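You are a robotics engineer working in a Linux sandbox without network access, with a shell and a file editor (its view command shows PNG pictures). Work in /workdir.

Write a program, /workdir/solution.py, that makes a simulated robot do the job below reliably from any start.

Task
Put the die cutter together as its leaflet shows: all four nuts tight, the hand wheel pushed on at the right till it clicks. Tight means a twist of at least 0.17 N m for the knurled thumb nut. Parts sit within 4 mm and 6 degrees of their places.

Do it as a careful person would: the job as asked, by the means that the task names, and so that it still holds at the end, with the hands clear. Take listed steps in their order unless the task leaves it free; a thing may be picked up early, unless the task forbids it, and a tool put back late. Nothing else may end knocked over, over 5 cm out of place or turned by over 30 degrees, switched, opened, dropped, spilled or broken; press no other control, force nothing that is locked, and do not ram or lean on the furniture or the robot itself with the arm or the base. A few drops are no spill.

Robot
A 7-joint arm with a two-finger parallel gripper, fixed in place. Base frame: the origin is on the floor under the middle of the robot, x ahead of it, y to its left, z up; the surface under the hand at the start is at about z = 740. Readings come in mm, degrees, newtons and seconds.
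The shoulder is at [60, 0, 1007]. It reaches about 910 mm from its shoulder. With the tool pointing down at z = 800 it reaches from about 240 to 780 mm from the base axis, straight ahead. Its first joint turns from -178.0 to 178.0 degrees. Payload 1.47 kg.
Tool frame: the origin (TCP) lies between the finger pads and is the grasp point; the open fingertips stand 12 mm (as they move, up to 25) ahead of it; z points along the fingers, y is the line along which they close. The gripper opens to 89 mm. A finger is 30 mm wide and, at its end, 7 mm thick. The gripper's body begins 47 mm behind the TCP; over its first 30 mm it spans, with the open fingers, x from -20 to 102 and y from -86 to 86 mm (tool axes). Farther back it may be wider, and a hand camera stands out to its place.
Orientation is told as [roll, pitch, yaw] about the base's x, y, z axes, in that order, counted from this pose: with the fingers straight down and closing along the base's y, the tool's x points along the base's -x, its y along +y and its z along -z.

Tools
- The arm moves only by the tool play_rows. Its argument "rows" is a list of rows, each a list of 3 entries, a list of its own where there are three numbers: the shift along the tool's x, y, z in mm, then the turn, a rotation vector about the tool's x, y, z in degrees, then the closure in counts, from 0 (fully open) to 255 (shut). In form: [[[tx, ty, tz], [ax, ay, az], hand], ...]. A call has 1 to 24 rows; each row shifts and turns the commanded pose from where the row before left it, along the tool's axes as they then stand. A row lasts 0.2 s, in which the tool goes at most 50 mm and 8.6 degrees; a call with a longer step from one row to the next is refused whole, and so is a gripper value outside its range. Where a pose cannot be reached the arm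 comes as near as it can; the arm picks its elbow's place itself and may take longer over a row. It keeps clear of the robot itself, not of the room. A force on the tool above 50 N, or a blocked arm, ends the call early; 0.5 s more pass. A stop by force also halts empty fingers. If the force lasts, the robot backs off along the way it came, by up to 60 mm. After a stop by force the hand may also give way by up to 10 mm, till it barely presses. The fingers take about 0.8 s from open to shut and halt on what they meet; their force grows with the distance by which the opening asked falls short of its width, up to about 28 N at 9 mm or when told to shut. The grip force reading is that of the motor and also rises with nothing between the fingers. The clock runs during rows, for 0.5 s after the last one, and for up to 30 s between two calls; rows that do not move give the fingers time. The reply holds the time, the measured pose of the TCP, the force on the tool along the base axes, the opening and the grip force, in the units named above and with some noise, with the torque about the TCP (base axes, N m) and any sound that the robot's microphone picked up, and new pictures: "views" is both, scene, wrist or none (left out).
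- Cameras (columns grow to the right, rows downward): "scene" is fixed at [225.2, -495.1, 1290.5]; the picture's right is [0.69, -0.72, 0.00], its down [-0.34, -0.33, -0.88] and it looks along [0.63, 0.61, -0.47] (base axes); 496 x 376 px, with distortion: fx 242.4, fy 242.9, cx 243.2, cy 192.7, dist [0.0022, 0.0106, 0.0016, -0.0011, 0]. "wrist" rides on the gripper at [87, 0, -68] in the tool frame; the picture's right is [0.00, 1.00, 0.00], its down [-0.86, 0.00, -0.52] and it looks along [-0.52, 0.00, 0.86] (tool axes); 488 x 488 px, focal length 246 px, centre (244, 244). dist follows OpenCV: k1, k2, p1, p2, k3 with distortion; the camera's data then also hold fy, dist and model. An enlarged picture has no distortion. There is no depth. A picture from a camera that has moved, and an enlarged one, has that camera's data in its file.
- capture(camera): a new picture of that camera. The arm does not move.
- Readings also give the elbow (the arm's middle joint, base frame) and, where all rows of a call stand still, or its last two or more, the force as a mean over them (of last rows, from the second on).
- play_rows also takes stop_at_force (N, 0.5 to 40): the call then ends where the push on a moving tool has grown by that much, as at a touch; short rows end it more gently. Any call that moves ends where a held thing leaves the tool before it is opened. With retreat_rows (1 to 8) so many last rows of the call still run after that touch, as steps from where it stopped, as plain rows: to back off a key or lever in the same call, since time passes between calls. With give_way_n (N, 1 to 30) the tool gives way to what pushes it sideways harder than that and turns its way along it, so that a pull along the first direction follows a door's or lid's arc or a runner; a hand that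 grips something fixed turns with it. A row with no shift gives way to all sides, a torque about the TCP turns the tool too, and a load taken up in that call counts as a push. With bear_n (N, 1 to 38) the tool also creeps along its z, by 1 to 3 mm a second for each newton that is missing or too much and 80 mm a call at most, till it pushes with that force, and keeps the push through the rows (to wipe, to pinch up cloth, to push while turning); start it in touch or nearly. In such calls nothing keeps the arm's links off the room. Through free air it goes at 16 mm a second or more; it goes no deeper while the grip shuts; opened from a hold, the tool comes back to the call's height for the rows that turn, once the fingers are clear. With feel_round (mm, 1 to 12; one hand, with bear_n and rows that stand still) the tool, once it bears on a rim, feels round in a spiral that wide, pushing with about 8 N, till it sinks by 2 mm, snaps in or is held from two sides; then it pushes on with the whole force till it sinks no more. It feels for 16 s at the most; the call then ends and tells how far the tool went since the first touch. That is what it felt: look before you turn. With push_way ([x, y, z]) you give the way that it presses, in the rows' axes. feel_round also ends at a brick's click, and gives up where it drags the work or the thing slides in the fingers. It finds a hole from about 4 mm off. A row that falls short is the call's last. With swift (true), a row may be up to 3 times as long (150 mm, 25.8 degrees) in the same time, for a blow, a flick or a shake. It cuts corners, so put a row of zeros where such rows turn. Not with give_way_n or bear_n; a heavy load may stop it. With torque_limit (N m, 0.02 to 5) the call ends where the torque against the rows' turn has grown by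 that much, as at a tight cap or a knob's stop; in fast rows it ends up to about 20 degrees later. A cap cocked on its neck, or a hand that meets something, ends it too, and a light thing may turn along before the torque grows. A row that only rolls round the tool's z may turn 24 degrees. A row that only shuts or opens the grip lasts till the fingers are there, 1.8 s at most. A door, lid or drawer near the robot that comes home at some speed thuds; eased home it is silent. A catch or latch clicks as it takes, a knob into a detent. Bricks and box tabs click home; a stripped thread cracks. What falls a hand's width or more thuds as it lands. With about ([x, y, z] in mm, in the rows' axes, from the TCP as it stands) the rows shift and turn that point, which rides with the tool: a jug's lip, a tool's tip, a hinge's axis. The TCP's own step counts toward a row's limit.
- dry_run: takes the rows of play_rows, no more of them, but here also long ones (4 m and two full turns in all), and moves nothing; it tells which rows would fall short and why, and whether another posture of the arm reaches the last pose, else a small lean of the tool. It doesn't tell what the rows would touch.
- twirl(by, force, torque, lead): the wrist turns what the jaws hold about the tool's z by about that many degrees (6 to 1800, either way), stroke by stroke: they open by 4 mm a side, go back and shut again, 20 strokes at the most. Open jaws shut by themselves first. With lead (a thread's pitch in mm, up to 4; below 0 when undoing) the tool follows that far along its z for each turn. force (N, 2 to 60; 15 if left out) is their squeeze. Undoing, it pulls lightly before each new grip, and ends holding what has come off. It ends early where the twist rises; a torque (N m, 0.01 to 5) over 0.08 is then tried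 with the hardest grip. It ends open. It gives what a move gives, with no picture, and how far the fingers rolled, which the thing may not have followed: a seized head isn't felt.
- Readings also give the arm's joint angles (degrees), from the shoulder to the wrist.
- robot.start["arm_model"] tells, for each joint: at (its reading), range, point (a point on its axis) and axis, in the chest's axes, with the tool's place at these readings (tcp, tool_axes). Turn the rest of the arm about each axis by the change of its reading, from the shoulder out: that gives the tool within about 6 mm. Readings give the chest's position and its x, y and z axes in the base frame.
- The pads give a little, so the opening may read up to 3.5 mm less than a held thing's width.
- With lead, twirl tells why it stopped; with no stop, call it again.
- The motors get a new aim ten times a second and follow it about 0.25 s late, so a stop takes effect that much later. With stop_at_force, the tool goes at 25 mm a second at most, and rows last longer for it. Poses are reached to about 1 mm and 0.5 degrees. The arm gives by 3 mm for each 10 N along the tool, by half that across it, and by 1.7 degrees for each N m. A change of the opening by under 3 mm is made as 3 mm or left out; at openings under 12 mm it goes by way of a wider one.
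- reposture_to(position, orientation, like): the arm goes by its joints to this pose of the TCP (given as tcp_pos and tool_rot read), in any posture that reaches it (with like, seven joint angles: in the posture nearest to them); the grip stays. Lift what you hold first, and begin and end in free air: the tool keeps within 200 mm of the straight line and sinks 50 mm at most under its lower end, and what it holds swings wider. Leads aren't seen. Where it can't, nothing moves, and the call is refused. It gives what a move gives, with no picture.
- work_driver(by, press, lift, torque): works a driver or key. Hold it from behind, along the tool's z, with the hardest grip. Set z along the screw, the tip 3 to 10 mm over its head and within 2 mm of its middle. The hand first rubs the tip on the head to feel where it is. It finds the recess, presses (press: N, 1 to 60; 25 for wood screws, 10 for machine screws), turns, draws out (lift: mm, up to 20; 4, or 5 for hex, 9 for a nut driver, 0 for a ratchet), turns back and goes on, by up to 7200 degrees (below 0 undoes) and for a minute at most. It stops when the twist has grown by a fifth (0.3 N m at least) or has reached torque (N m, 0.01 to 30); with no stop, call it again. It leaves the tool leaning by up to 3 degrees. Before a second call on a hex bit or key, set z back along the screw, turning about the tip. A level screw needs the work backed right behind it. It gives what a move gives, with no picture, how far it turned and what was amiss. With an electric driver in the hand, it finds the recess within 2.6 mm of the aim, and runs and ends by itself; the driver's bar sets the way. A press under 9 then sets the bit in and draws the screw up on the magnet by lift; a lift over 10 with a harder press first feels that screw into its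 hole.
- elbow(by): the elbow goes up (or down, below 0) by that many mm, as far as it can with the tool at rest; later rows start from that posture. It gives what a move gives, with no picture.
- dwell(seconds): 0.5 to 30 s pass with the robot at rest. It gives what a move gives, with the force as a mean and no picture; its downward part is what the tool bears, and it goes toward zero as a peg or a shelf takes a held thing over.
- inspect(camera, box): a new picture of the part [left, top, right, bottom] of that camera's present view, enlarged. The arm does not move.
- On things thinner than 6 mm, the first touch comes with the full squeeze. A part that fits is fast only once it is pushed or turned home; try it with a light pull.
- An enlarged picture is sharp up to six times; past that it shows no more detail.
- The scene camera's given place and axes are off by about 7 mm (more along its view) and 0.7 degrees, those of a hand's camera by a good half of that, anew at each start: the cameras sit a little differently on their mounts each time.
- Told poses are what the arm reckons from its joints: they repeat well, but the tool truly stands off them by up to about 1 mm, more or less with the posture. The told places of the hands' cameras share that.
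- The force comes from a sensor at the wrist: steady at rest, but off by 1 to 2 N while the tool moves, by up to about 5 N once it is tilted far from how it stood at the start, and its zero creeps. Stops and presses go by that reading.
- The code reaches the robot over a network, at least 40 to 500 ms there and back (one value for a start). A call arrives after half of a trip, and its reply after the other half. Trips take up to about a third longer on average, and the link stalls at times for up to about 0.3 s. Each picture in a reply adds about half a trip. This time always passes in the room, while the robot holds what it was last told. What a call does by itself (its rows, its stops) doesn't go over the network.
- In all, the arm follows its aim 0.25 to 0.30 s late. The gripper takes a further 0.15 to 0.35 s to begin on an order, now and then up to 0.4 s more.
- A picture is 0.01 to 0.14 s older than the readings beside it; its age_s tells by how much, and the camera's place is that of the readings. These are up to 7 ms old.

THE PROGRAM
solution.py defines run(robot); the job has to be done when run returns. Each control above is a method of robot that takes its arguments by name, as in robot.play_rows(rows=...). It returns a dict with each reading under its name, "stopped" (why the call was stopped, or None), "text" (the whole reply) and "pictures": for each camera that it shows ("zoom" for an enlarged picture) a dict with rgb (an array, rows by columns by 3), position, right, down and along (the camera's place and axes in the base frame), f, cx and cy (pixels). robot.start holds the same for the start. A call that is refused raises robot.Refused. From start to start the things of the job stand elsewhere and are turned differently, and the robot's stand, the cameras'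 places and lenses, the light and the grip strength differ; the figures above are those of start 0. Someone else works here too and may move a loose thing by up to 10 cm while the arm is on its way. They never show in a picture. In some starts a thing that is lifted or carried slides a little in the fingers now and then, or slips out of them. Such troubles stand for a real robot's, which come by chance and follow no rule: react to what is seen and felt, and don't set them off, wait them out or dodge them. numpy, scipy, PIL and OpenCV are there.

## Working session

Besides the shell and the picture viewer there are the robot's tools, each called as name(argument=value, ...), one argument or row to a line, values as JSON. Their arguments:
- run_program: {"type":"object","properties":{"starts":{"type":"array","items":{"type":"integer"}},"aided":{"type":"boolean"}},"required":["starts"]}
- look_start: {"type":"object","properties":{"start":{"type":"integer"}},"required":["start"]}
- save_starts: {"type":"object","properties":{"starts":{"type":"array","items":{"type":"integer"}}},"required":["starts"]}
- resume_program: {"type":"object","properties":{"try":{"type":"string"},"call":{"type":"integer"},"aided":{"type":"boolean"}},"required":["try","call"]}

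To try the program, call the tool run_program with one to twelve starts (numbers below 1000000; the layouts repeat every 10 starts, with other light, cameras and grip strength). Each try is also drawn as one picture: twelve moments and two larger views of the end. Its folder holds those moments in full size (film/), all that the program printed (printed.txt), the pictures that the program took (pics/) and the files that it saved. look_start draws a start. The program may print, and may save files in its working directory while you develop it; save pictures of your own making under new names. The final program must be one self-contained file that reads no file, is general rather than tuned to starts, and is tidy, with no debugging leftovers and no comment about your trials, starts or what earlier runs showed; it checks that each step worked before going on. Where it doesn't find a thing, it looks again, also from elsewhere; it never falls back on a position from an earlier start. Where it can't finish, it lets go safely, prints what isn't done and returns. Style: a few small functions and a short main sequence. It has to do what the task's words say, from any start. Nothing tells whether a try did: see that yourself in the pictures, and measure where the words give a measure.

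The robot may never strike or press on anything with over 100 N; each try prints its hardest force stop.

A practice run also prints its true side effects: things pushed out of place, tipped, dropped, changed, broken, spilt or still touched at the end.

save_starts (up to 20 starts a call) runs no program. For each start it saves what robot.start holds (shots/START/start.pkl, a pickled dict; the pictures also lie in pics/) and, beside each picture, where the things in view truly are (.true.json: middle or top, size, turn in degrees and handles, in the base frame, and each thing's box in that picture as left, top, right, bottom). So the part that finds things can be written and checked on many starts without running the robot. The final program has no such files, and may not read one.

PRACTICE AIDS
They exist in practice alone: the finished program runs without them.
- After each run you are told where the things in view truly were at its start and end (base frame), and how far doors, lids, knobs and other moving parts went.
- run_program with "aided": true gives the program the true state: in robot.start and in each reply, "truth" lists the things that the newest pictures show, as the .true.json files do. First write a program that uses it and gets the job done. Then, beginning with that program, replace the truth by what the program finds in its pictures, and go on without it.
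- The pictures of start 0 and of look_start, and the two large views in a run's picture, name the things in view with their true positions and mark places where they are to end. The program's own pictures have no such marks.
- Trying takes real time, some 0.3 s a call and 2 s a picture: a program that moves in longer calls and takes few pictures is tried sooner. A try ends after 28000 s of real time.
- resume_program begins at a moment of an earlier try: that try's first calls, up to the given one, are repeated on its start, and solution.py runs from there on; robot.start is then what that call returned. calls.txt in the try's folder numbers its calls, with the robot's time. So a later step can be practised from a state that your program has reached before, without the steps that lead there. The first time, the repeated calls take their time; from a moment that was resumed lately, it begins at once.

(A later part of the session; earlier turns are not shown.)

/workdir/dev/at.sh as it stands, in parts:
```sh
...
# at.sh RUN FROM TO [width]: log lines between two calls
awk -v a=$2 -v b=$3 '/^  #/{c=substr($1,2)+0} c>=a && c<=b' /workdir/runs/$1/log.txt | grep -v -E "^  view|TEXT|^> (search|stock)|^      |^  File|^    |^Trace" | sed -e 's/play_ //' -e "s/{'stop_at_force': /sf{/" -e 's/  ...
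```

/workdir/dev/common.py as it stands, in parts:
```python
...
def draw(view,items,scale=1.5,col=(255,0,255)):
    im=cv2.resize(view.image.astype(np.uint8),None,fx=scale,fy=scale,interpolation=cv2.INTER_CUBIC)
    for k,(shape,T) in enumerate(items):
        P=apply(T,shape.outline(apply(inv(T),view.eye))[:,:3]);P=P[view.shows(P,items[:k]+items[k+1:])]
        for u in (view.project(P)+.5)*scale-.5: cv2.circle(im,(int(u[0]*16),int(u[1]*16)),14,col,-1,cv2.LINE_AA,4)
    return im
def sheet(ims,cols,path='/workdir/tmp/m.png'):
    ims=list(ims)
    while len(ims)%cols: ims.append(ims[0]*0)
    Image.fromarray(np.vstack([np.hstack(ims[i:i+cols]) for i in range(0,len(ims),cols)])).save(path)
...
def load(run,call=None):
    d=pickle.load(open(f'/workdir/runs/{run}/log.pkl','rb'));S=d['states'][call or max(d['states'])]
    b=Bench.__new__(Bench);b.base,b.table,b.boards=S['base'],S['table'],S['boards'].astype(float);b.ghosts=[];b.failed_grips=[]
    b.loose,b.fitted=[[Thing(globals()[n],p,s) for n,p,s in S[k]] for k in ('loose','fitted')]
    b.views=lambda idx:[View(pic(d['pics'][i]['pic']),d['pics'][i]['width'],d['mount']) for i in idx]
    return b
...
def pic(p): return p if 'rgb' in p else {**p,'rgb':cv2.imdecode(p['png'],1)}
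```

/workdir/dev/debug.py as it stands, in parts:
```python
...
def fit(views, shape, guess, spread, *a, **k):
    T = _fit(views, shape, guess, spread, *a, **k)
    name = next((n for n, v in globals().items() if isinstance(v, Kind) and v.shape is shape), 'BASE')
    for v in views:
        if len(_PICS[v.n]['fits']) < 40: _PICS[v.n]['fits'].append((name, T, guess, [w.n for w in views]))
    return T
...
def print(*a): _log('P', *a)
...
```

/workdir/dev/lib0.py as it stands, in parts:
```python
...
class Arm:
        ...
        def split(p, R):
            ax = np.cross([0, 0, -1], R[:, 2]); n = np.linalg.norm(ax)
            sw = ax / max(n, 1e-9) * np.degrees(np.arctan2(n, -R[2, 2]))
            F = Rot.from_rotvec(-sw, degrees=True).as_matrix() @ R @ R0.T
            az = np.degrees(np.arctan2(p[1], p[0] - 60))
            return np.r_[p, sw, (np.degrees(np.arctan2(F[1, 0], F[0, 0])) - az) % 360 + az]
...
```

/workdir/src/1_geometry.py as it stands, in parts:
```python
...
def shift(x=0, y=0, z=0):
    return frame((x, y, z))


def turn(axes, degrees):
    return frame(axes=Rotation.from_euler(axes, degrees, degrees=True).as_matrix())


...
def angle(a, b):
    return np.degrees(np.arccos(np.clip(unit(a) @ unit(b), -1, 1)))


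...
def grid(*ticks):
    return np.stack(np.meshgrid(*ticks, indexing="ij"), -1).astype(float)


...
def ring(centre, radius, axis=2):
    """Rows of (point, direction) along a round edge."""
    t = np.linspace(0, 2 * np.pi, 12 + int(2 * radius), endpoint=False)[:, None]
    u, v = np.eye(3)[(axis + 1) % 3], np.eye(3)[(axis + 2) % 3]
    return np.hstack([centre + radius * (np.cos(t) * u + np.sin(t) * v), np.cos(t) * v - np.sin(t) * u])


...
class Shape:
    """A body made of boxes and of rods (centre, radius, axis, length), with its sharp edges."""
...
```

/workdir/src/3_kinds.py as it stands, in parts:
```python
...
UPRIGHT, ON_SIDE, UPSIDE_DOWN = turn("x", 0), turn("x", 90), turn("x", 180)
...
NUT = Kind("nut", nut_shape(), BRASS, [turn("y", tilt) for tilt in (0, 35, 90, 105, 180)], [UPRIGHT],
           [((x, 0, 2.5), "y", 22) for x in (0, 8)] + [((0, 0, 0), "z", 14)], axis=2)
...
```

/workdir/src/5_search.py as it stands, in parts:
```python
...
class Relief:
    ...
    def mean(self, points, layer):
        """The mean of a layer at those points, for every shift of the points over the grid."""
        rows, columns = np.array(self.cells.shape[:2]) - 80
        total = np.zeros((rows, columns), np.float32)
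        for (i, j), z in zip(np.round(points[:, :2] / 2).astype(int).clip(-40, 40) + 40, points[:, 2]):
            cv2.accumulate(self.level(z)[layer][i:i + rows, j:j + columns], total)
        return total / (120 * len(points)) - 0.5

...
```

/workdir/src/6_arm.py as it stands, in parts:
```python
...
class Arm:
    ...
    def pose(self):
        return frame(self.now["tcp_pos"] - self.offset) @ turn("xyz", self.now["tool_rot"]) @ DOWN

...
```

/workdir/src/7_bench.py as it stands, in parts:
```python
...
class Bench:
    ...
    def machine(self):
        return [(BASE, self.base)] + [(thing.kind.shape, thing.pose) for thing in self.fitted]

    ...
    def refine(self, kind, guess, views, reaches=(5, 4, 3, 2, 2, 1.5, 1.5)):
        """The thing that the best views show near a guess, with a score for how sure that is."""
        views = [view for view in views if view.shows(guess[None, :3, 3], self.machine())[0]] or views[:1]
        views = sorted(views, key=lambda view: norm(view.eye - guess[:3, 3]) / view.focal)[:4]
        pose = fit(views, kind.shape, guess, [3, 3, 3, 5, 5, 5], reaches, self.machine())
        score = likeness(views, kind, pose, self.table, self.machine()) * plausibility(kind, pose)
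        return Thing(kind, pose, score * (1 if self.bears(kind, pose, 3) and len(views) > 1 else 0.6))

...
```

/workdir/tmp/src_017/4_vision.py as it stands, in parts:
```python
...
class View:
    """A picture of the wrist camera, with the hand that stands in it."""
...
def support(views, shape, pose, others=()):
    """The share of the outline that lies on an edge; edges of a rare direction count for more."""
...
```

```bash
cd /workdir && cat > dev/lr.sh <<'E'
#!/bin/bash
# lr.sh RUN: troubles, wide searches and plans
awk '/^  #/{c=$1} /^P /{print c, $0} /^> (search_fallen|look_round|plan_transfer|plan_fitting)/{s=$0; sub(/\(.*\) =>/,"=>",s); if ($2=="look_round") {lr=1; sub(/\(v[v0-9 ]*\)/,"",s); print "   ",s} else if ($2=="search_fallen") print "   ",s; else if (lr && s !~ /None cpu/ || lr && $2=="plan_transfer") {print "   ",s; lr=0}} /^> search .* 130 40/{s=$0; sub(/\(.*\) =>/,"=>",s); print "   ",s}' /workdir/runs/$1/log.txt | sed -e 's/  */ /g' -e 's/\[ /[/g' -e 's/Trying again: //' -e 's/\.[0-9]\([] ]\)/\1/g' -e 's/\. / /g' -e 's/\.\]/]/g' | cut -c1-${2:-170}
E
for s in 100 103 104 105; do echo == $s; bash dev/lr.sh 018_start$s | awk '/cannot be reached/{n++} n<2'; done
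```

```text
== 100
#295 P INJECTED machine 52 step 4 short block.
 > search => short block[592 113 745 90 0 -179]s0.27 cpu7
 > search_fallen => short block[541 114 754 107 2 -179]s0.33 cpu121
 > look_round => (short block[539 114 752 97 0 -179]s0.28 ) cpu128
 > plan_fitting => (grip(w14 b9 [0 -0 33 180 0 -0 ]) [391 95 759 0 -0 56] None) cpu0
#478 P INJECTED machine 91 step 5 short block.
 > search => short block[359 134 750 91 -8 155]s0.41 cpu7
 > search_fallen => short block[592 118 752 101 -3 0]s0.45 cpu140
 > look_round => (short block[592 117 752 96 -0 -0]s0.31 ) cpu147
 > plan_transfer => (grip(w76 b7 [0 15 23 180 45 90 ]) [351 136 745 82 -0 -23] [360 170 758 0 0 29]) cpu1
#814 P INJECTED machine 0 step 9 bridge.
#836 P the nut is no longer where it was.
 > search => nut[318 -28 748 1 -3 -0 ]s0.83 cpu4
 > look_round => (nut[318 -28 747 0 -0 0 ]s0.79 ) cpu4
 > plan_fitting => (grip(w22 b9 [0 -0 22 180 0 -0 ]) [318 -28 747 0 -1 30 ] None) cpu0
#1013 P INJECTED table 0 step 12 nut.
 > search => nut[411 155 746 0 -2 -0 ]s0.79 cpu4
 > look_round => (nut[411 155 746 -1 -1 -0 ]s0.81 ) cpu4
 > plan_fitting => (grip(w22 b9 [0 -0 22 180 0 -0 ]) [411 155 746 -0 -1 -30 ] None) cpu0
== 103
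#142 P INJECTED machine 30 step 1 tall block.
 > search => tall block[628 -69 759 101 -7 -179]s0.59 cpu5
 > search_fallen => tall block[628 -70 760 107 -10 -179]s0.85 cpu160
 > look_round => (tall block[628 -70 760 107 -10 -179]s0.87 ) cpu166
 > plan_transfer => (grip(w76 b11 [0 12 0 90 90 0 ]) [628 -70 760 107 -10 -179] [390 150 747 90 0 24]) cpu18
#302 P INJECTED machine 49 step 2 drive roller.
 > search => drive roller[607 -97 762 -0 -0 17]s0.37 cpu3
 > search_fallen => drive roller[610 -63 791 -89 -49 -99 ]s0.20 cpu27
 > look_round => (drive roller[605 -98 761 1 0 15 ]s0.53 ) cpu30
 > plan_transfer => (grip(w28 b10 [-0 -22 16 180 0 -90 ]) [605 -98 761 1 0 15 ] [390 150 754 0 0 24]) cpu5
#415 P INJECTED machine 83 step 3 cutting plate.
 > search => cutting plate[750 191 744 -1 -0 60]s0.31 cpu8
 > search_fallen => cutting plate[694 175 754 18 2 -28]s0.74 cpu81
 > look_round => (cutting plate[694 175 754 18 2 -28]s0.00 ) cpu90
 > plan_transfer => None cpu17
#519 P the cutting plate cannot be reached.
 > search => cutting plate[694 175 751 -13 -0 151 ]s0.77 cpu5
 > look_round => (cutting plate[694 175 751 -14 -0 150]s0.72 ) cpu5
 > plan_transfer => None cpu11
== 104
#224 P INJECTED machine 35 step 3 cutting plate.
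 > search => cutting plate[519 -66 752 -0 1 90]s0.31 cpu3
 > search_fallen => cutting plate[583 -64 809 -0 0 3]s0.76 cpu77
 > look_round => (cutting plate[583 -64 809 1 0 3]s0.84 ) cpu81
 > plan_transfer => (grip(w58 b4 [64 -0 22 180 15 -0 ]) [583 -64 809 1 0 3] [360 70 743 0 0 13]) cpu6
#266 P the cutting plate slipped out of the fingers.
 > search => cutting plate[594 32 750 -3 -0 173]s0.86 cpu4
 > look_round => (cutting plate[594 32 750 -2 -0 173]s0.90 ) cpu5
 > plan_transfer => None cpu7
#295 P the cutting plate cannot be reached.
 > search => cutting plate[594 32 750 -2 -0 173]s0.83 cpu6
 > look_round => (cutting plate[594 32 750 -2 -0 173]s0.91 ) cpu6
 > plan_transfer => (grip(w58 b4 [64 -0 22 180 15 -0 ]) [594 32 750 2 0 -6] [360 70 743 0 0 13]) cpu1
#488 P INJECTED machine 0 step 6 steel roller.
== 105
#291 P INJECTED table 0 step 3 cutting plate.
 > search => cutting plate[423 285 747 -0 3 174]s0.84 cpu4
 > look_round => (cutting plate[423 285 747 -0 3 174]s0.87 ) cpu4
 > plan_fitting => (grip(w58 b8 [0 -0 16 180 0 -0 ]) [423 285 747 0 -3 -5] None) cpu0
#331 P the cutting plate slipped out of the fingers.
 > search => cutting plate[423 286 747 -0 3 174]s0.83 cpu3
 > look_round => (cutting plate[423 285 747 -0 3 174]s0.83 ) cpu4
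 > plan_fitting => (grip(w58 b8 [0 -0 16 180 0 -0 ]) [423 285 747 -0 3 174] None) cpu0
#374 P the cutting plate slipped out of the fingers.
 > search => cutting plate[423 284 747 0 3 175 ]s0.84 cpu5
 > look_round => (cutting plate[423 284 747 -0 3 175]s0.83 ) cpu5
 > plan_fitting => (grip(w58 b8 [0 -0 16 180 0 -0 ]) [423 284 747 0 -3 -4] None) cpu0
#457 P INJECTED table 0 step 4 short block.
 > search => short block[392 386 748 86 0 -134]s0.78 cpu5
 > look_round => (short block[392 386 748 88 -0 -134]s0.79 ) cpu5
 > plan_transfer => (grip(w76 b10 [-0 -14 16 180 -60 90 ]) [392 386 748 -88 0 45] [360 270 758 0 0 42 ]) cpu8
#698 P INJECTED machine 51 step 8 cap.
 > search => cap[555 -7 910 177 1 6]s0.00 cpu1
 > search_fallen => cap[534 -10 835 -0 -28 1]s0.86 cpu72
 > look_round => (cap[534 -10 836 -0 -28 1]s0.90 ) cpu74
 > plan_transfer => (grip(w14 b8 [32 -0 23 180 15 -0 ]) [534 -10 836 -0 -28 1] [360 370 746 0 0 51]) cpu4
#743 P the cap slipped out of the fingers.
 > search => cap[351 359 747 90 0 40]s0.81 cpu2
 > look_round => (cap[351 359 747 90 0 40]s0.87 ) cpu2
 > plan_transfer => (grip(w76 b7 [-0 -16 9 180 -60 90 ]) [351 359 747 -89 0 40] [360 370 753 0 0 51]) cpu2
#818 P the cap slipped out of the fingers.
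 > search => cap[509 42 758 1 0 50]s0.75 cpu2
 > look_round => (cap[509 42 758 0 0 50]s0.84 ) cpu3
 > plan_transfer => (grip(w14 b6 [41 -0 25 180 30 -0 ]) [509 42 758 0 0 50] [360 370 746 0 0 51]) cpu5
#1105 P INJECTED machine 0 step 12 nut.
#1214 P INJECTED machine 0 step 14 hand wheel.
 > search => hand wheel[624 -141 755 81 11 -0]s0.59 cpu4
 > search_fallen => hand wheel[624 -141 757 64 1 -45]s0.81 cpu39
 > look_round => (hand wheel[624 -141 757 65 0 -45]s0.80 ) cpu43
 > plan_transfer => (grip(w54 b10 [0 13 13 180 45 90 ]) [624 -141 757 65 0 -45] [360 -150 767 0 0 -26]) cpu7
 > search => hand wheel[360 -143 765 -7 -0 -27]s0.74 cpu4
 > look_round => (hand wheel[360 -143 765 -8 -0 -28 ]s0.77 ) cpu4
 > plan_fitting => (grip(w54 b8 [-0 -12 15 180 20 -90 ]) [360 -143 765 -8 -0 -28 ] None) cpu0
```

```bash
cd /workdir && for s in 101 102; do echo == $s; bash dev/lr.sh 018_start$s 130 | grep -v "> search =>" | sed 's/> look_round => /LR/; s/> search_fallen => /SF/; s/> plan_//' ; done; cat dev/ov.py
```

```text
== 101
#149 P INJECTED machine 56 step 1 tall block.
 LR(tall block[549 -124 754 84 -6 32 ]s0.86 ) cpu6
 transfer => (grip(w76 b10 [-0 -14 21 180 -60 90 ]) [549 -124 754 -84 6 -148 ] [360 190 763 0 0 32]) cpu13
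#304 P INJECTED machine 50 step 3 cutting plate.
 LR(cutting plate[708 57 751 7 -4 147]s0.87 ) cpu5
 transfer => (grip(w58 b4 [64 0 22 180 -15 180 ]) [708 57 751 7 -4 147] [360 190 743 0 0 -147]) cpu6
#375 P the cutting plate slipped out of the fingers.
 LR(cutting plate[447 122 742 0 -0 21]s0.84 ) cpu4
 fitting => (grip(w58 b4 [0 -0 20 180 0 -0]) [447 122 742 0 -0 21] None) cpu0
#461 P the short block slipped out of the fingers.
 LR(short block[763 -33 758 180 -0 156]s0.75 ) cpu7
 transfer => (grip(w14 b15 [0 0 -19 0 0 180 ]) [763 -33 758 180 -0 156] [360 190 758 -180 0 -147]) cpu3
#593 P INJECTED machine 95 step 4 short block.
 LR(short block[560 94 753 77 2 -171]s0.85 ) cpu7
 transfer => (grip(w76 b10 [0 13 21 -180 -45 -90 ]) [560 94 753 77 2 -171] [360 190 758 0 0 32]) cpu1
#817 P INJECTED machine 10 step 7 cap.
 LR(cap[570 128 754 1 -0 95]s0.94 ) cpu3
 fitting => (grip(w14 b9 [0 -0 21 180 0 -0 ]) [570 128 754 1 -0 95] None) cpu0
#862 P the cap slipped out of the fingers.
 LR(cap[563 139 754 -0 -0 71]s0.91 ) cpu4
 fitting => (grip(w14 b9 [0 -0 21 180 0 -0 ]) [563 139 754 -0 -0 71] None) cpu0
 LR(cap[819 37 746 0 -0 121]s0.87 ) cpu5
 transfer => (grip(w14 b8 [12 0 23 180 -30 180 ]) [819 37 746 0 -0 121] [360 190 747 0 0 -117]) cpu1
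#1079 P INJECTED machine 39 step 9 bridge.
 SFbridge[485 -33 760 150 -0 55]s0.32 cpu159
 LR(bridge[453 -34 763 -2 11 134]s0.83 ) cpu166
 fitting => (grip(w12 b14 [0 -0 23 180 0 -0 ]) [453 -34 763 2 -11 -45] None) cpu0
#1169 P INJECTED table 0 step 10 nut.
 SFnut[396 190 916 126 -0 1]s0.00 cpu22
 LR(nut[396 190 917 129 3 -4]s0.01 ) cpu25
 fitting => (grip(w22 b9 [0 -0 22 180 0 -0 ]) [553 -286 755 0 -1 -6 ] None) cpu0
#1476 P the nut slipped out of the fingers.
 SFnut[521 38 754 0 2 0 ]s0.47 cpu26
 LR(nut[521 37 751 -176 6 -170]s0.46 ) cpu30
 transfer => (grip(w22 b6 [-5 0 -20 0 -30 180 ]) [521 37 751 -175 -6 -51] [360 -160 761 -31 90 0 ]) cpu21
#1516 P the nut slipped out of the fingers.
 SFnut[523 42 747 7 0 9 ]s0.53 cpu30
 LR(nut[522 42 747 12 4 9]s0.51 ) cpu35
 transfer => (grip(w22 b6 [13 -0 22 180 15 -0 ]) [522 42 747 -2 -13 129] [360 -160 747 0 0 -28]) cpu13
#1551 P the nut is no longer where it was.
 SFnut[521 43 751 90 -0 48]s0.55 cpu29
 LR(nut[522 43 751 84 0 50]s0.48 ) cpu34
 transfer => (grip(w22 b4 [-22 0 2 -0 90 0 ]) [522 43 751 70 74 31] [360 -160 750 0 60 151]) cpu72
#1592 P the nut slipped out of the fingers.
 LR(nut[529 42 749 10 25 -136]s0.66 ) cpu5
 fitting => (grip(w22 b5 [0 -0 26 180 0 -0 ]) [529 42 749 4 -26 10] None) cpu0
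#1637 P the nut slipped out of the fingers.
 SFnut[635 97 747 29 0 0]s0.67 cpu37
 LR(nut[635 96 748 27 0 0]s0.64 ) cpu44
 transfer => (grip(w22 b4 [-12 0 24 180 30 180 ]) [635 96 748 -0 27 -90 ] [360 -160 747 0 0 151]) cpu10
 SFnut[356 -158 746 17 -5 124]s0.55 cpu26
 LR(nut[355 -158 746 16 -6 123]s0.42 ) cpu31
 transfer => (grip(w22 b5 [-19 0 13 180 -60 -0 ]) [355 -158 751 179 88 -144] [360 210 752 0 0 95 ]) cpu7
#1931 P INJECTED machine 73 step 14 hand wheel.
 LR(hand wheel[590 -120 760 96 8 9]s0.73 ) cpu4
 transfer => (grip(w54 b9 [0 16 13 -180 -60 -90 ]) [590 -120 760 99 4 39] [360 210 767 0 0 35]) cpu26
 LR(hand wheel[357 212 766 -8 -0 33]s0.75 ) cpu5
 fitting => (grip(w54 b8 [-0 -12 15 180 20 -90 ]) [357 212 766 -8 -0 33] None) cpu0
== 102
#102 P INJECTED machine 93 step 0 tall block.
 SFtall block[633 33 899 164 -88 -63]s0.38 cpu159
 LR(tall block[634 33 899 130 -87 -31]s0.22 ) cpu166
 transfer => (grip(w76 b9 [-0 -16 22 180 -60 90 ]) [389 -32 747 -89 0 -145] [390 260 763 0 0 38]) cpu12
#593 P INJECTED machine 25 step 5 short block.
 SFshort block[625 77 820 90 0 158]s0.76 cpu126
 LR(short block[625 77 820 90 0 158]s0.79 ) cpu131
 transfer => (grip(w76 b11 [0 12 0 90 -90 0 ]) [625 77 820 90 0 158] [390 260 747 90 0 38]) cpu2
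#734 P INJECTED table 0 step 6 steel roller.
 SFsteel roller[517 291 760 1 -0 0]s0.19 cpu27
 LR(steel roller[424 127 762 0 -0 64]s0.20 ) cpu33
 fitting => (grip(w28 b7 [0 0 19 180 0 90 ]) [422 113 753 1 -0 -107 ] None) cpu0
#920 P INJECTED machine 30 step 7 cap.
 SFcap[487 94 757 60 0 16]s0.37 cpu77
 LR(cap[487 94 757 60 0 16]s0.00 ) cpu81
 fitting => (grip(w14 b9 [0 -0 21 180 0 -0 ]) [619 280 754 -0 0 -48] None) cpu0
#1213 P INJECTED machine 53 step 10 nut.
 SFnut[612 70 882 95 -0 137]s0.45 cpu34
 LR(nut[612 71 882 87 -0 136]s0.42 ) cpu40
 fitting => (grip(w22 b9 [0 -0 22 180 0 -0 ]) [529 -251 748 -0 -2 -36 ] None) cpu0
 SFnut[509 693 758 92 0 4]s0.32 cpu38
 LR(nut[510 694 755 92 0 3]s0.28 ) cpu45
 SFnut[602 113 854 4 -1 -36]s0.52 cpu36
 LR(nut[602 112 855 -3 -4 -36]s0.53 ) cpu40
 fitting => (grip(w22 b5 [0 -0 26 180 0 -0 ]) [602 112 855 -2 -4 -51] None) cpu1
 SFnut[589 118 863 -1 -4 0]s0.53 cpu30
 LR(nut[589 117 864 -4 -4 0 ]s0.28 ) cpu36
 SFnut[587 118 862 108 -0 119]s0.38 cpu44
 LR(nut[586 117 862 112 -1 121 ]s0.22 ) cpu48
 SFnut[587 684 752 133 0 -0]s0.39 cpu38
 LR(nut[587 687 750 132 1 -1]s0.18 ) cpu46
 SFnut[342 648 758 78 0 90]s0.31 cpu36
 LR(nut[341 647 760 82 -0 89]s0.20 ) cpu43
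#2000 P Giving up: the nut was not found Not fitted: nut, hand wheel.
exec(open('/workdir/dev/common.py').read())
d=pickle.load(open(f'runs/{sys.argv[1]}/log.pkl','rb'));ims=[]
for i in eval(sys.argv[2]):
    p=d['pics'][i];v=View(pic(p['pic']),p['width'],d['mount']);last={}
    for name,T,g,vs in p['fits']:
        sh=BASE if name=='BASE' else globals()[name].shape
        sc=support([v],sh,T)
        if sc>last.get(name,(-1,))[0]: last[name]=(sc,sh,T)
    im=draw(v,[x[1:] for x in last.values()] if len(sys.argv)<6 else [],float(sys.argv[4]) if len(sys.argv)>4 else 1);cv2.putText(im,str(i),(4,16),0,.6,(255,255,0));ims.append(im)
sheet(ims,int(sys.argv[3]))
```

```bash
cd /workdir && cat > dev/lv.py <<'E'
# lv.py RUN: the look_round states; lv.py cols scale RUN:CALL:k ... : pictures k of these with the result drawn
exec(open('/workdir/dev/common.py').read())
import re
if len(sys.argv)==2:
    d=pickle.load(open(f'runs/{sys.argv[1]}/log.pkl','rb'))
    for c,S in d['states'].items():
        if 'first' in S:
            name={'TALL':'tall','SHORT':'short','CAP':'cap','PLATE':'plate','BRIDGE':'bridge','NUT':'nut','WHEEL':'wheel','DRIVE':'drive','STEEL':'steel'}[S['last'][0]]
            T={(tuple(t['centre']),t.get('yaw'),t.get('tilt')) for p in d['pics'][S['first']:S['first']+5] for t in p.get('truth') or [] if name in t['name'] and 'centre' in t}
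            print(c,S['last'][0],len(S['fitted']),'pic',S['first'],S['last'][1][:2,3].round(),sorted(T,key=lambda t:norm(np.array(t[0][:2])-S['last'][1][:2,3]))[:2])
else:
    ims=[]
    for a in sys.argv[3:]:
        r,i=a.split(':');d=pickle.load(open(glob.glob(f'runs/*{r}/log.pkl')[-1],'rb'))
        for i in eval(f'[{i}]'):
            p=d['pics'][i];v=View(pic(p['pic']),p['width'],d['mount']);im=cv2.resize(pic(p['pic'])['rgb'],None,fx=float(sys.argv[2]),fy=float(sys.argv[2]),interpolation=cv2.INTER_AREA);im=cv2.resize(im,(int(488*float(sys.argv[2])),)*2);cv2.putText(im,f'{r}:{i}',(4,16),0,.5,(255,255,0));ims.append(im)
    sheet(ims,int(sys.argv[1]))
E
for s in 100 101 102 103; do echo == $s; python dev/lv.py 018_start$s | sed 's/\.0//g'; done
```

```text
== 100
303 SHORT 4 pic 63 [523. 102.] [((391, 95, 758), -34, 0), ((561, 255, 755), 27, 90)]
488 SHORT 5 pic 106 [498.  50.] [((564, 72, 816), -90, 0), ((353, 136, 747), 114, 90)]
846 NUT 10 pic 179 [397.   4.] [((318, -30, 747), -132, 0), ((421, -127, 747), -94, 0)]
1022 NUT 12 pic 209 [401. 180.] [((411, 155, 747), 8, 0), ((592, 71, 859), -174, 0)]
== 101
157 TALL 1 pic 38 [565. -85.] [((548, -124, 753), -6, 85), ((614, 21, 775), 90, 0)]
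313 PLATE 3 pic 66 [642.  22.] [((708, 58, 752), -122, 9)]
384 PLATE 3 pic 80 [468. 102.] [((447, 123, 743), -68, 0)]
470 SHORT 4 pic 97 [750. -29.] []
601 SHORT 4 pic 119 [537.  74.] [((560, 94, 753), -90, 76), ((571, 298, 766), 37, 0)]
826 CAP 7 pic 158 [607.  27.] [((570, 129, 754), -174, 180), ((819, 38, 746), -148, 0)]
871 CAP 7 pic 168 [570. 129.] [((562, 140, 754), 161, 180), ((819, 38, 746), -148, 0)]
943 CAP 8 pic 184 [767.  39.] [((819, 38, 746), -148, 0), ((615, 21, 841), 90, 180)]
1088 BRIDGE 9 pic 209 [586.   4.] [((453, -34, 763), -135, 12)]
1178 NUT 10 pic 226 [399. 190.] [((520, 29, 751), 58, 90), ((488, -35, 747), 36, 0)]
1485 NUT 13 pic 287 [508.  36.] [((522, 36, 751), 56, 90), ((588, -61, 859), 14, 0)]
1525 NUT 13 pic 297 [514.  43.] [((524, 41, 751), 50, 90), ((588, -61, 859), 14, 0)]
1561 NUT 13 pic 307 [515.  47.] [((524, 41, 751), 50, 90), ((642, 21, 859), 149, 0)]
1602 NUT 13 pic 317 [519.  39.] [((529, 43, 750), 96, 31), ((588, -61, 859), 14, 0)]
1646 NUT 13 pic 327 [578.  23.] [((642, 21, 859), 149, 0), ((588, -61, 859), 14, 0)]
1731 NUT 13 pic 342 [ 360. -160.] [((355, -158, 751), -55, 90), ((588, -61, 859), 14, 0)]
1940 WHEEL 14 pic 387 [ 637. -183.] [((588, -119, 753), 150, 168)]
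1992 WHEEL 14 pic 398 [360. 210.] [((361, 206, 767), -119, 82)]
== 102
110 TALL 0 pic 31 [548.  55.] [((650, -9, 753), -84, 73), ((389, -31, 747), 122, 90)]
601 SHORT 5 pic 122 [598.  55.] [((625, 79, 819), -140, 90), ((615, 122, 816), -90, 0)]
743 STEEL 6 pic 147 [430. 260.] [((423, 114, 754), -107, 90)]
929 CAP 7 pic 190 [587. 131.] [((484, 93, 746), -72, 0), ((619, 282, 754), -139, 180)]
1222 NUT 10 pic 251 [616.  74.] [((614, 75, 881), -113, 0), ((545, -21, 747), 147, 0)]
1505 NUT 13 pic 309 [458. 617.] [((588, 39, 859), -144, 0)]
1591 NUT 13 pic 336 [616.  78.] [((602, 115, 859), 129, 180), ((642, 39, 859), 165, 0)]
1645 NUT 13 pic 348 [587. 119.] [((588, 120, 859), 179, 180), ((642, 121, 859), 22, 0)]
1731 NUT 13 pic 375 [616.  78.] [((642, 39, 859), 165, 0), ((588, 39, 859), -144, 0)]
1823 NUT 13 pic 404 [662. 618.] [((588, 39, 859), -144, 0)]
1915 NUT 13 pic 433 [369. 618.] [((588, 39, 859), -144, 0)]
== 103
150 TALL 1 pic 38 [586.  28.] [((615, 121, 775), 90, 0), ((630, -71, 760), -119, 107)]
311 DRIVE 2 pic 65 [632.  35.] [((608, -105, 762), 15, 90)]
424 PLATE 3 pic 86 [657. 151.] [((695, 175, 752), 61, 162)]
526 PLATE 3 pic 117 [656. 197.] [((695, 175, 752), 61, 162)]
553 PLATE 3 pic 126 [656. 198.] [((695, 175, 752), 61, 162)]
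580 PLATE 3 pic 135 [657. 198.] [((695, 175, 752), 61, 162)]
609 PLATE 3 pic 144 [657. 198.] [((695, 175, 752), 61, 162)]
636 PLATE 3 pic 153 [655. 198.] [((695, 175, 752), 61, 162)]
663 PLATE 3 pic 162 [656. 198.] [((695, 175, 752), 61, 162)]
690 PLATE 3 pic 171 [656. 198.] [((695, 175, 752), 61, 162)]
717 PLATE 3 pic 180 [656. 198.] [((695, 175, 752), 61, 162)]
744 PLATE 3 pic 189 [656. 198.] [((695, 175, 752), 61, 162)]
771 PLATE 3 pic 198 [655. 198.] [((695, 175, 752), 61, 162)]
```

```bash
cd /workdir && python dev/lv.py 4 0.72 101:292,293,347,348 102:256,257,341,342 102:251,253,353,354
```

```text
(no output)
```

View /workdir/tmp/m.png

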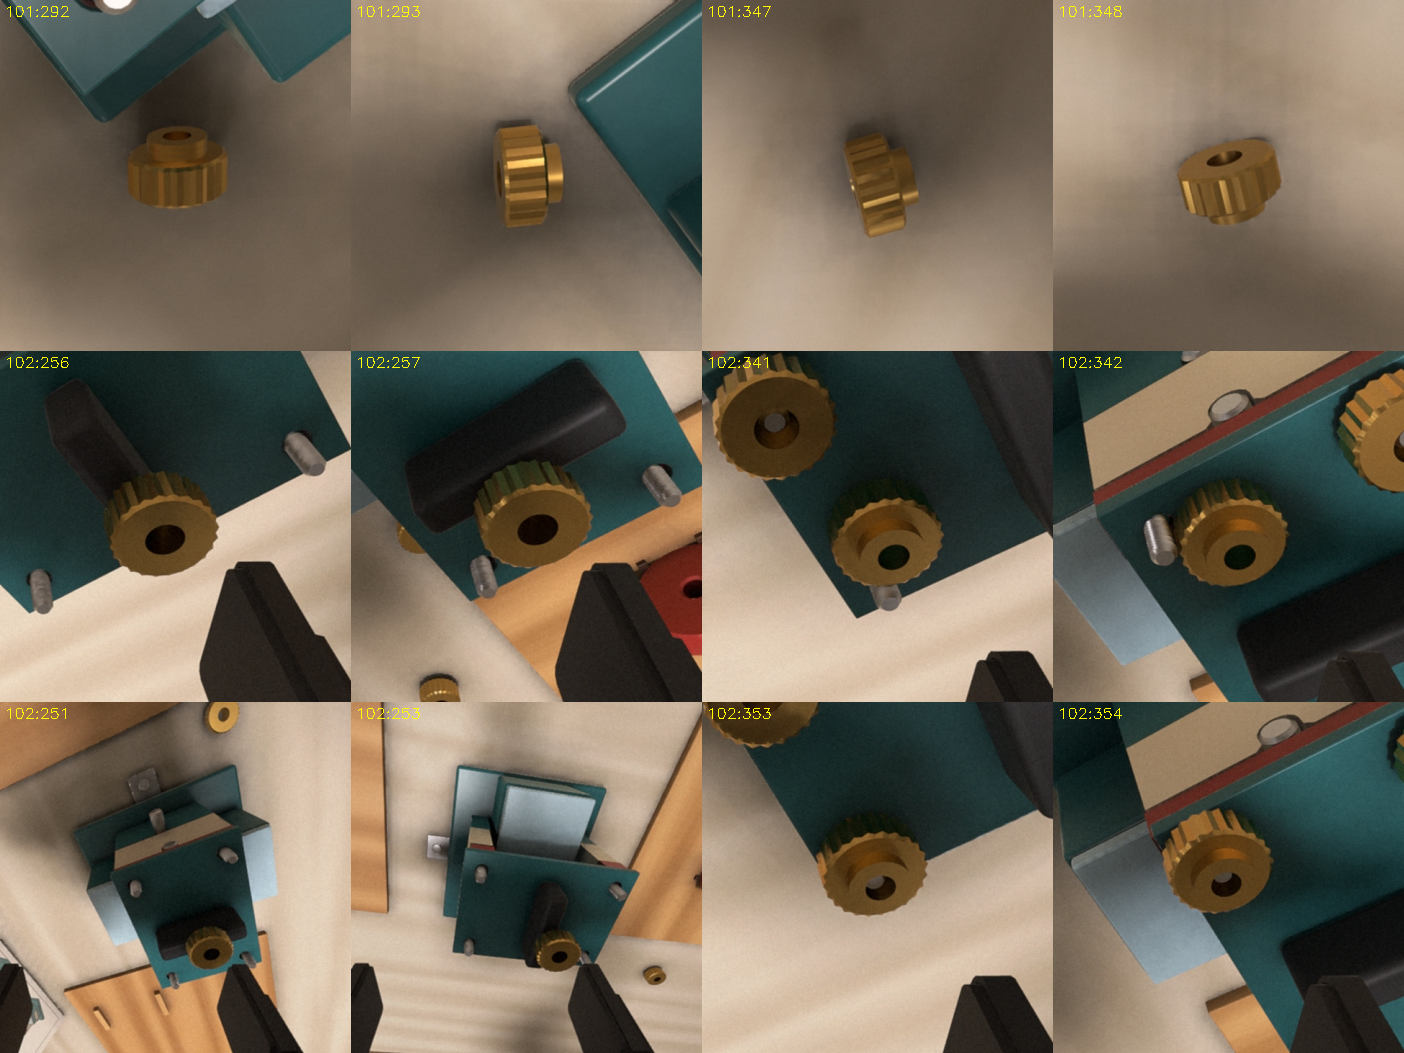

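```bash
cd /workdir && cat > dev/t9.py <<'E'
exec(open('/workdir/dev/common.py').read())
CASES=[('101',1485,(292,293),(522,36,751),90),('101',1525,(302,303),(524,41,751),90),('101',1602,(322,323),(529,43,750),31),('101',1646,(332,333),(635,96,749),31),('101',1731,(347,348),(355,-158,751),90),
 ('102',1222,(256,257),(614,75,881),0),('102',1591,(341,342),(602,115,859),180),('102',1645,(353,354),(588,120,864),180),('100',846,(184,185),(318,-30,747),0),('100',1022,(214,215),(411,155,747),0)]
def variants(kind):
    out=[UPRIGHT]
    for a in product(range(0,360,45),repeat=3):
        R=turn('xyz',a)
        if np.abs((R@kind.twins)[:,None]-np.array(out)).max((2,3)).min()>0.2: out.append(R)
    return out
VS=variants(NUT);print(len(VS));ims=[]
for r,c,idx,p,tilt in CASES:
    b=load(f'018_start{r}',c);V=b.views(idx);t=time.time()
    T=[b.refine(NUT,shift(*np.add(p,(1.5,-1,1)))@turn('xz',(13,20))@R,V,(4,3,2,1.5,1,1,0.7,0.7)) for R in VS]
    T.sort(key=lambda t:-t.score);keep=[]
    for t_ in T:
        if all(angle(t_.pose[:3,2],k.pose[:3,2])>20 for k in keep): keep.append(t_)
    print(r,c,'true tilt',tilt,[(round(k.score,2),round(NUT.tilt(k.pose)),round(support(V,NUT.shape,k.pose,b.machine()),2)) for k in keep[:3]],(keep[0].place-p).round(1),round(time.time()-t,1))
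    ims+=[draw(v,[(NUT.shape,keep[0].pose)],1)[104:384,104:384] for v in V]
sheet(ims,5)
E
python dev/t9.py
```

```text
58
101 1485 true tilt 90 [(np.float64(0.59), 96, np.float64(0.63)), (np.float64(0.43), 92, np.float64(0.46)), (np.float64(0.42), 110, np.float64(0.45))] [ 1.5 -0.2  0.8] 6.1
101 1525 true tilt 90 [(np.float64(0.55), 87, np.float64(0.59)), (np.float64(0.46), 113, np.float64(0.5)), (np.float64(0.43), 72, np.float64(0.47))] [ 1.5 -0.5  0.5] 6.5
101 1602 true tilt 31 [(np.float64(0.6), 32, np.float64(0.64)), (np.float64(0.55), 116, np.float64(0.59)), (np.float64(0.48), 47, np.float64(0.51))] [ 1.1 -1.4  0.5] 5.3
101 1646 true tilt 31 [(np.float64(0.63), 17, np.float64(0.63)), (np.float64(0.5), 38, np.float64(0.54)), (np.float64(0.5), 163, np.float64(0.54))] [ 0.5  0.2 -0.7] 5.5
101 1731 true tilt 90 [(np.float64(0.65), 89, np.float64(0.7)), (np.float64(0.47), 164, np.float64(0.5)), (np.float64(0.45), 114, np.float64(0.48))] [ 0.4 -0.6 -0.2] 4.8
102 1222 true tilt 0 [(np.float64(0.69), 3, np.float64(0.69)), (np.float64(0.46), 77, np.float64(0.5)), (np.float64(0.45), 70, np.float64(0.48))] [ 0.5 -1.1  0.2] 5.2
102 1591 true tilt 180 [(np.float64(0.51), 19, np.float64(0.51)), (np.float64(0.46), 66, np.float64(0.5)), (np.float64(0.46), 50, np.float64(0.5))] [ 0.1 -0.9 -0.4] 7.4
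102 1645 true tilt 180 [(np.float64(0.44), 85, np.float64(0.47)), (np.float64(0.41), 86, np.float64(0.44)), (np.float64(0.4), 46, np.float64(0.43))] [ 2.1 -1.3  0. ] 6.7
100 846 true tilt 0 [(np.float64(0.53), 24, np.float64(0.57)), (np.float64(0.47), 15, np.float64(0.47)), (np.float64(0.38), 33, np.float64(0.41))] [ 0.9 -0.7  1.7] 4.9
100 1022 true tilt 0 [(np.float64(0.79), 6, np.float64(0.79)), (np.float64(0.53), 27, np.float64(0.57)), (np.float64(0.39), 37, np.float64(0.42))] [-0.1  1.2  0.3] 5.3
```

View /workdir/tmp/m.png

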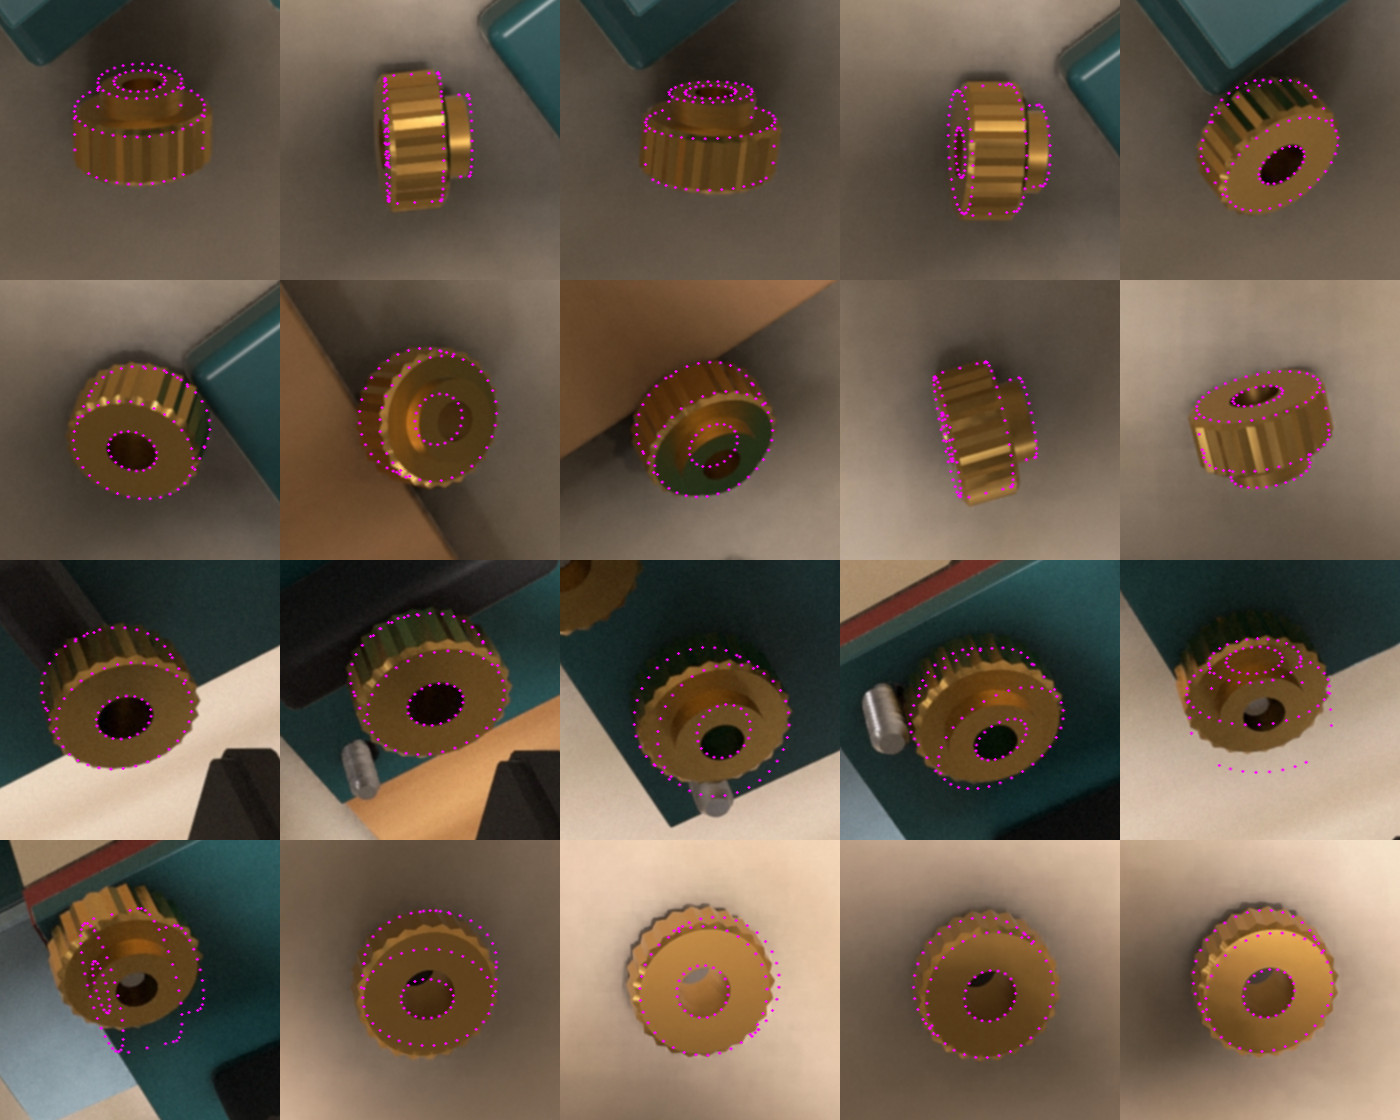

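```bash
cd /workdir && cat > dev/t10.py <<'E'
exec(open('/workdir/dev/common.py').read())
def axis(tilt,az): return turn('yz',(tilt,az))
CASES=[('101',1485,(292,293),(522,36,751),90),('101',1525,(302,303),(524,41,751),90),('101',1602,(322,323),(529,43,750),31),('101',1646,(332,333),(635,96,749),160),('101',1731,(347,348),(355,-158,751),90),
 ('102',1222,(256,257),(614,75,881),0),('102',1591,(341,342),(602,115,859),180),('102',1645,(353,354),(588,120,864),180),('100',846,(184,185),(318,-30,747),0),('100',1022,(214,215),(411,155,747),0)]
D=[];ims=[]
for r,c,idx,p,tilt in CASES:
    b=load(f'018_start{r}',c);V=b.views(idx)
    G=[shift(*np.add(p,d))@axis(tilt,az) for az in (range(0,360,15) if tilt%180 else [0]) for d in (grid([-1,1],[-1,1],[-1,1]).reshape(-1,3) if tilt%180 else grid([-1,0,1],[-1,0,1],[-2,-1,0,1,2]).reshape(-1,3))]
    T=max((fit(V,NUT.shape,g,[3,3,3,5,5,5],(1.5,1,1,.7,.7),b.machine()) for g in G),key=lambda T:support(V,NUT.shape,T,b.machine()))
    print(r,c,round(support(V,NUT.shape,T,b.machine()),2),round(NUT.tilt(T)),(T[:3,3]-p).round(1));D.append((r,c,idx,T))
    ims+=[cv2.resize(draw(v,[(NUT.shape,T)],1.5)[216:516,216:516],(280,280)) for v in V]
pickle.dump(D,open('tmp/nuts.pkl','wb'));sheet(ims,5)
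E
python dev/t10.py; grep -o '"name": "knurled[^}]*' shots/0/pics/*wrist.true.json | head -1
```

```text
101 1485 0.67 89 [0.8 0.4 0.7]
101 1525 0.69 89 [ 1.1 -0.8  0.4]
101 1602 0.72 31 [ 1.  -0.8  0.7]
101 1646 0.55 164 [ 0.6 -1.3  2.3]
101 1731 0.69 89 [ 0.5 -0.6 -0.1]
102 1222 0.71 0 [ 0.5 -1.4  0.3]
102 1591 0.53 177 [ 0.7 -1.4  1.5]
102 1645 0.48 178 [ 0.8 -1.  -3.3]
100 846 0.8 2 [0.5 1.4 1. ]
100 1022 0.84 3 [0.6 0.4 0.5]
"name": "knurled thumb nut", "centre": [398.0, 3.0, 747.0], "size": [23.0, 22.0, 14.0], "yaw": -134.0, "tilt": 0, "foot_top_z": [740.0, 754.0], "box": [148, 117, 169, 138]
```

View /workdir/tmp/m.png

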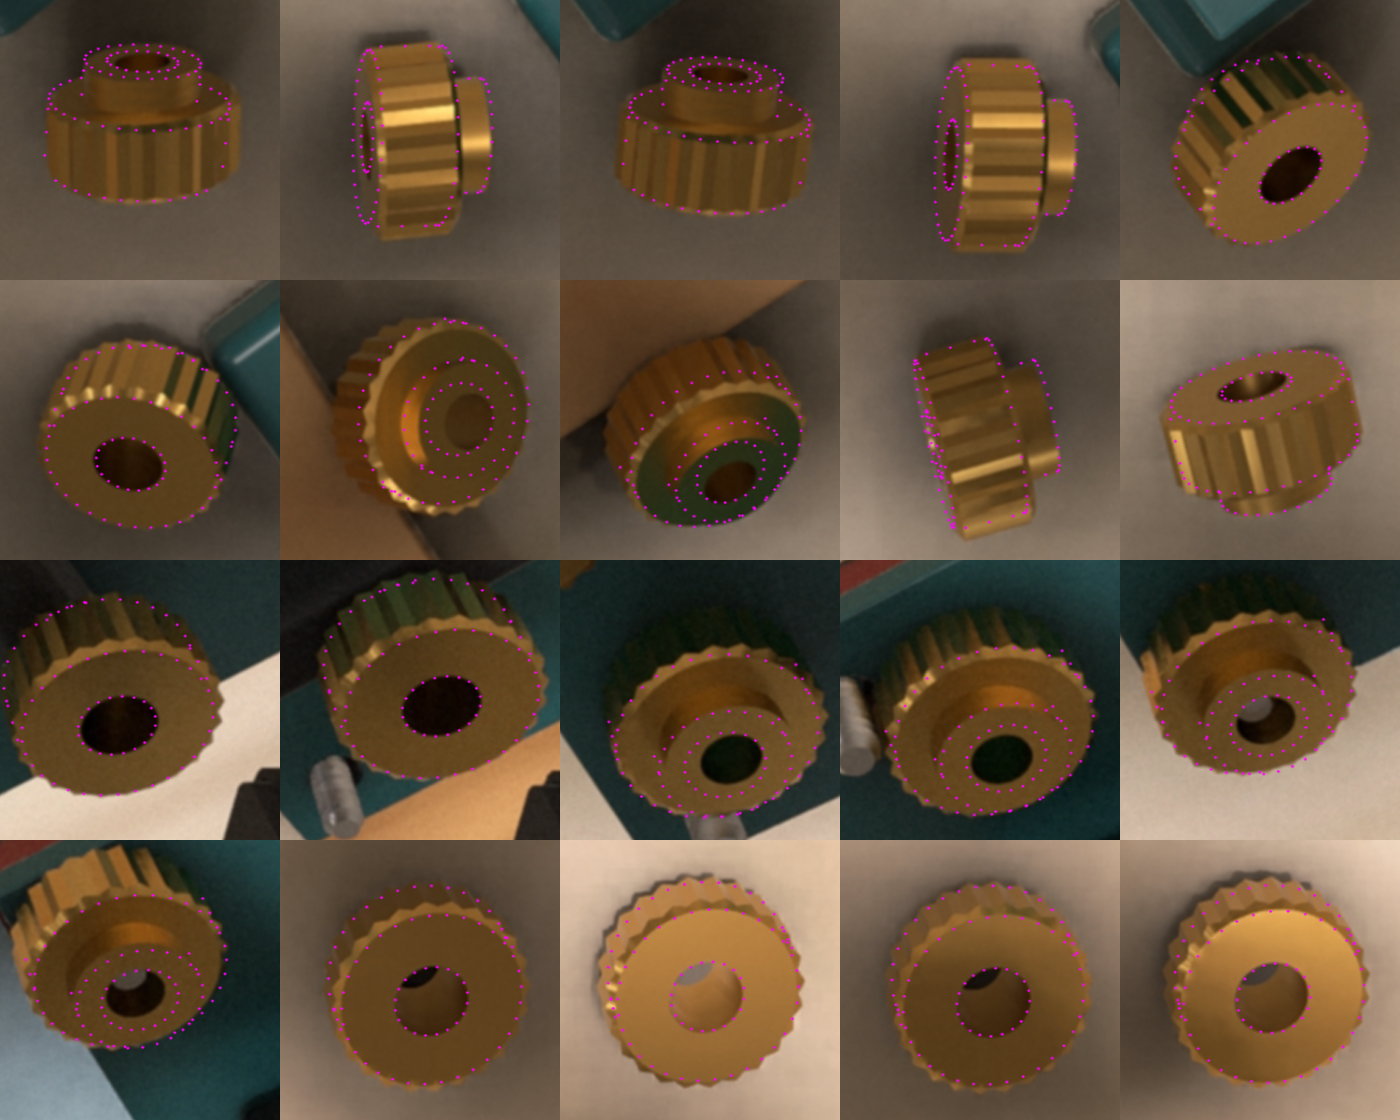

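```bash
cd /workdir && cat > dev/t11.py <<'E'
exec(open('/workdir/dev/common.py').read())
D=[(load(f'018_start{r}',c),idx,T) for r,c,idx,T in pickle.load(open('tmp/nuts.pkl','rb'))]
D=[(b,b.views(idx),T) for b,idx,T in D]
def shape(p):
    rims=[ring((0,0,z),r) for z,r in ((7,p[0]),(7,p[1]),(p[2],p[3]),(p[4],p[5]),(-7,p[6]),(-7,p[7]))]
    return Shape(rods=[((0,0,2.5),11,2,9),((0,0,-4),p[6],2,6)],edges=rims)
def total(p,show=False):
    S=shape(p);out=[]
    for b,V,T in D:
        T=fit(V,S,T,[3,3,3,5,5,5],(1.5,1,.7,.7),b.machine()[-4:]);out.append(support(V,S,T,b.machine()[-4:]))
    if show: print(np.round(out,2))
    return np.mean(out)
p=np.array([4.3,10.5,6.2,11.2,-1.8,11.1,6.7,3.1]);best=total(p,True)
for step in (.3,.2,.1):
    for i in range(len(p)):
        for s in (step,-step):
            while True:
                q=p.copy();q[i]+=s;t=total(q)
                if t>best+.002: p,best=q,t
                else: break
    print(p,best)
total(p,True)
E
time python dev/t11.py
```

```text
[0.71 0.74 0.69 0.7  0.69 0.71 0.63 0.61 0.79 0.78]
[ 4.3 10.5  6.5 11.5 -2.1 11.4  6.7  3.1] 0.7665010913553064
[ 4.1 10.5  6.3 11.7 -2.1 11.6  6.7  3.1] 0.7848280354552057
[ 4.1 10.5  6.3 11.8 -2.1 11.6  6.7  3.1] 0.7882618598258878
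[0.75 0.8  0.82 0.73 0.77 0.82 0.76 0.77 0.82 0.84]
real	0m28.708s
user	0m21.960s
sys	0m6.954s
```

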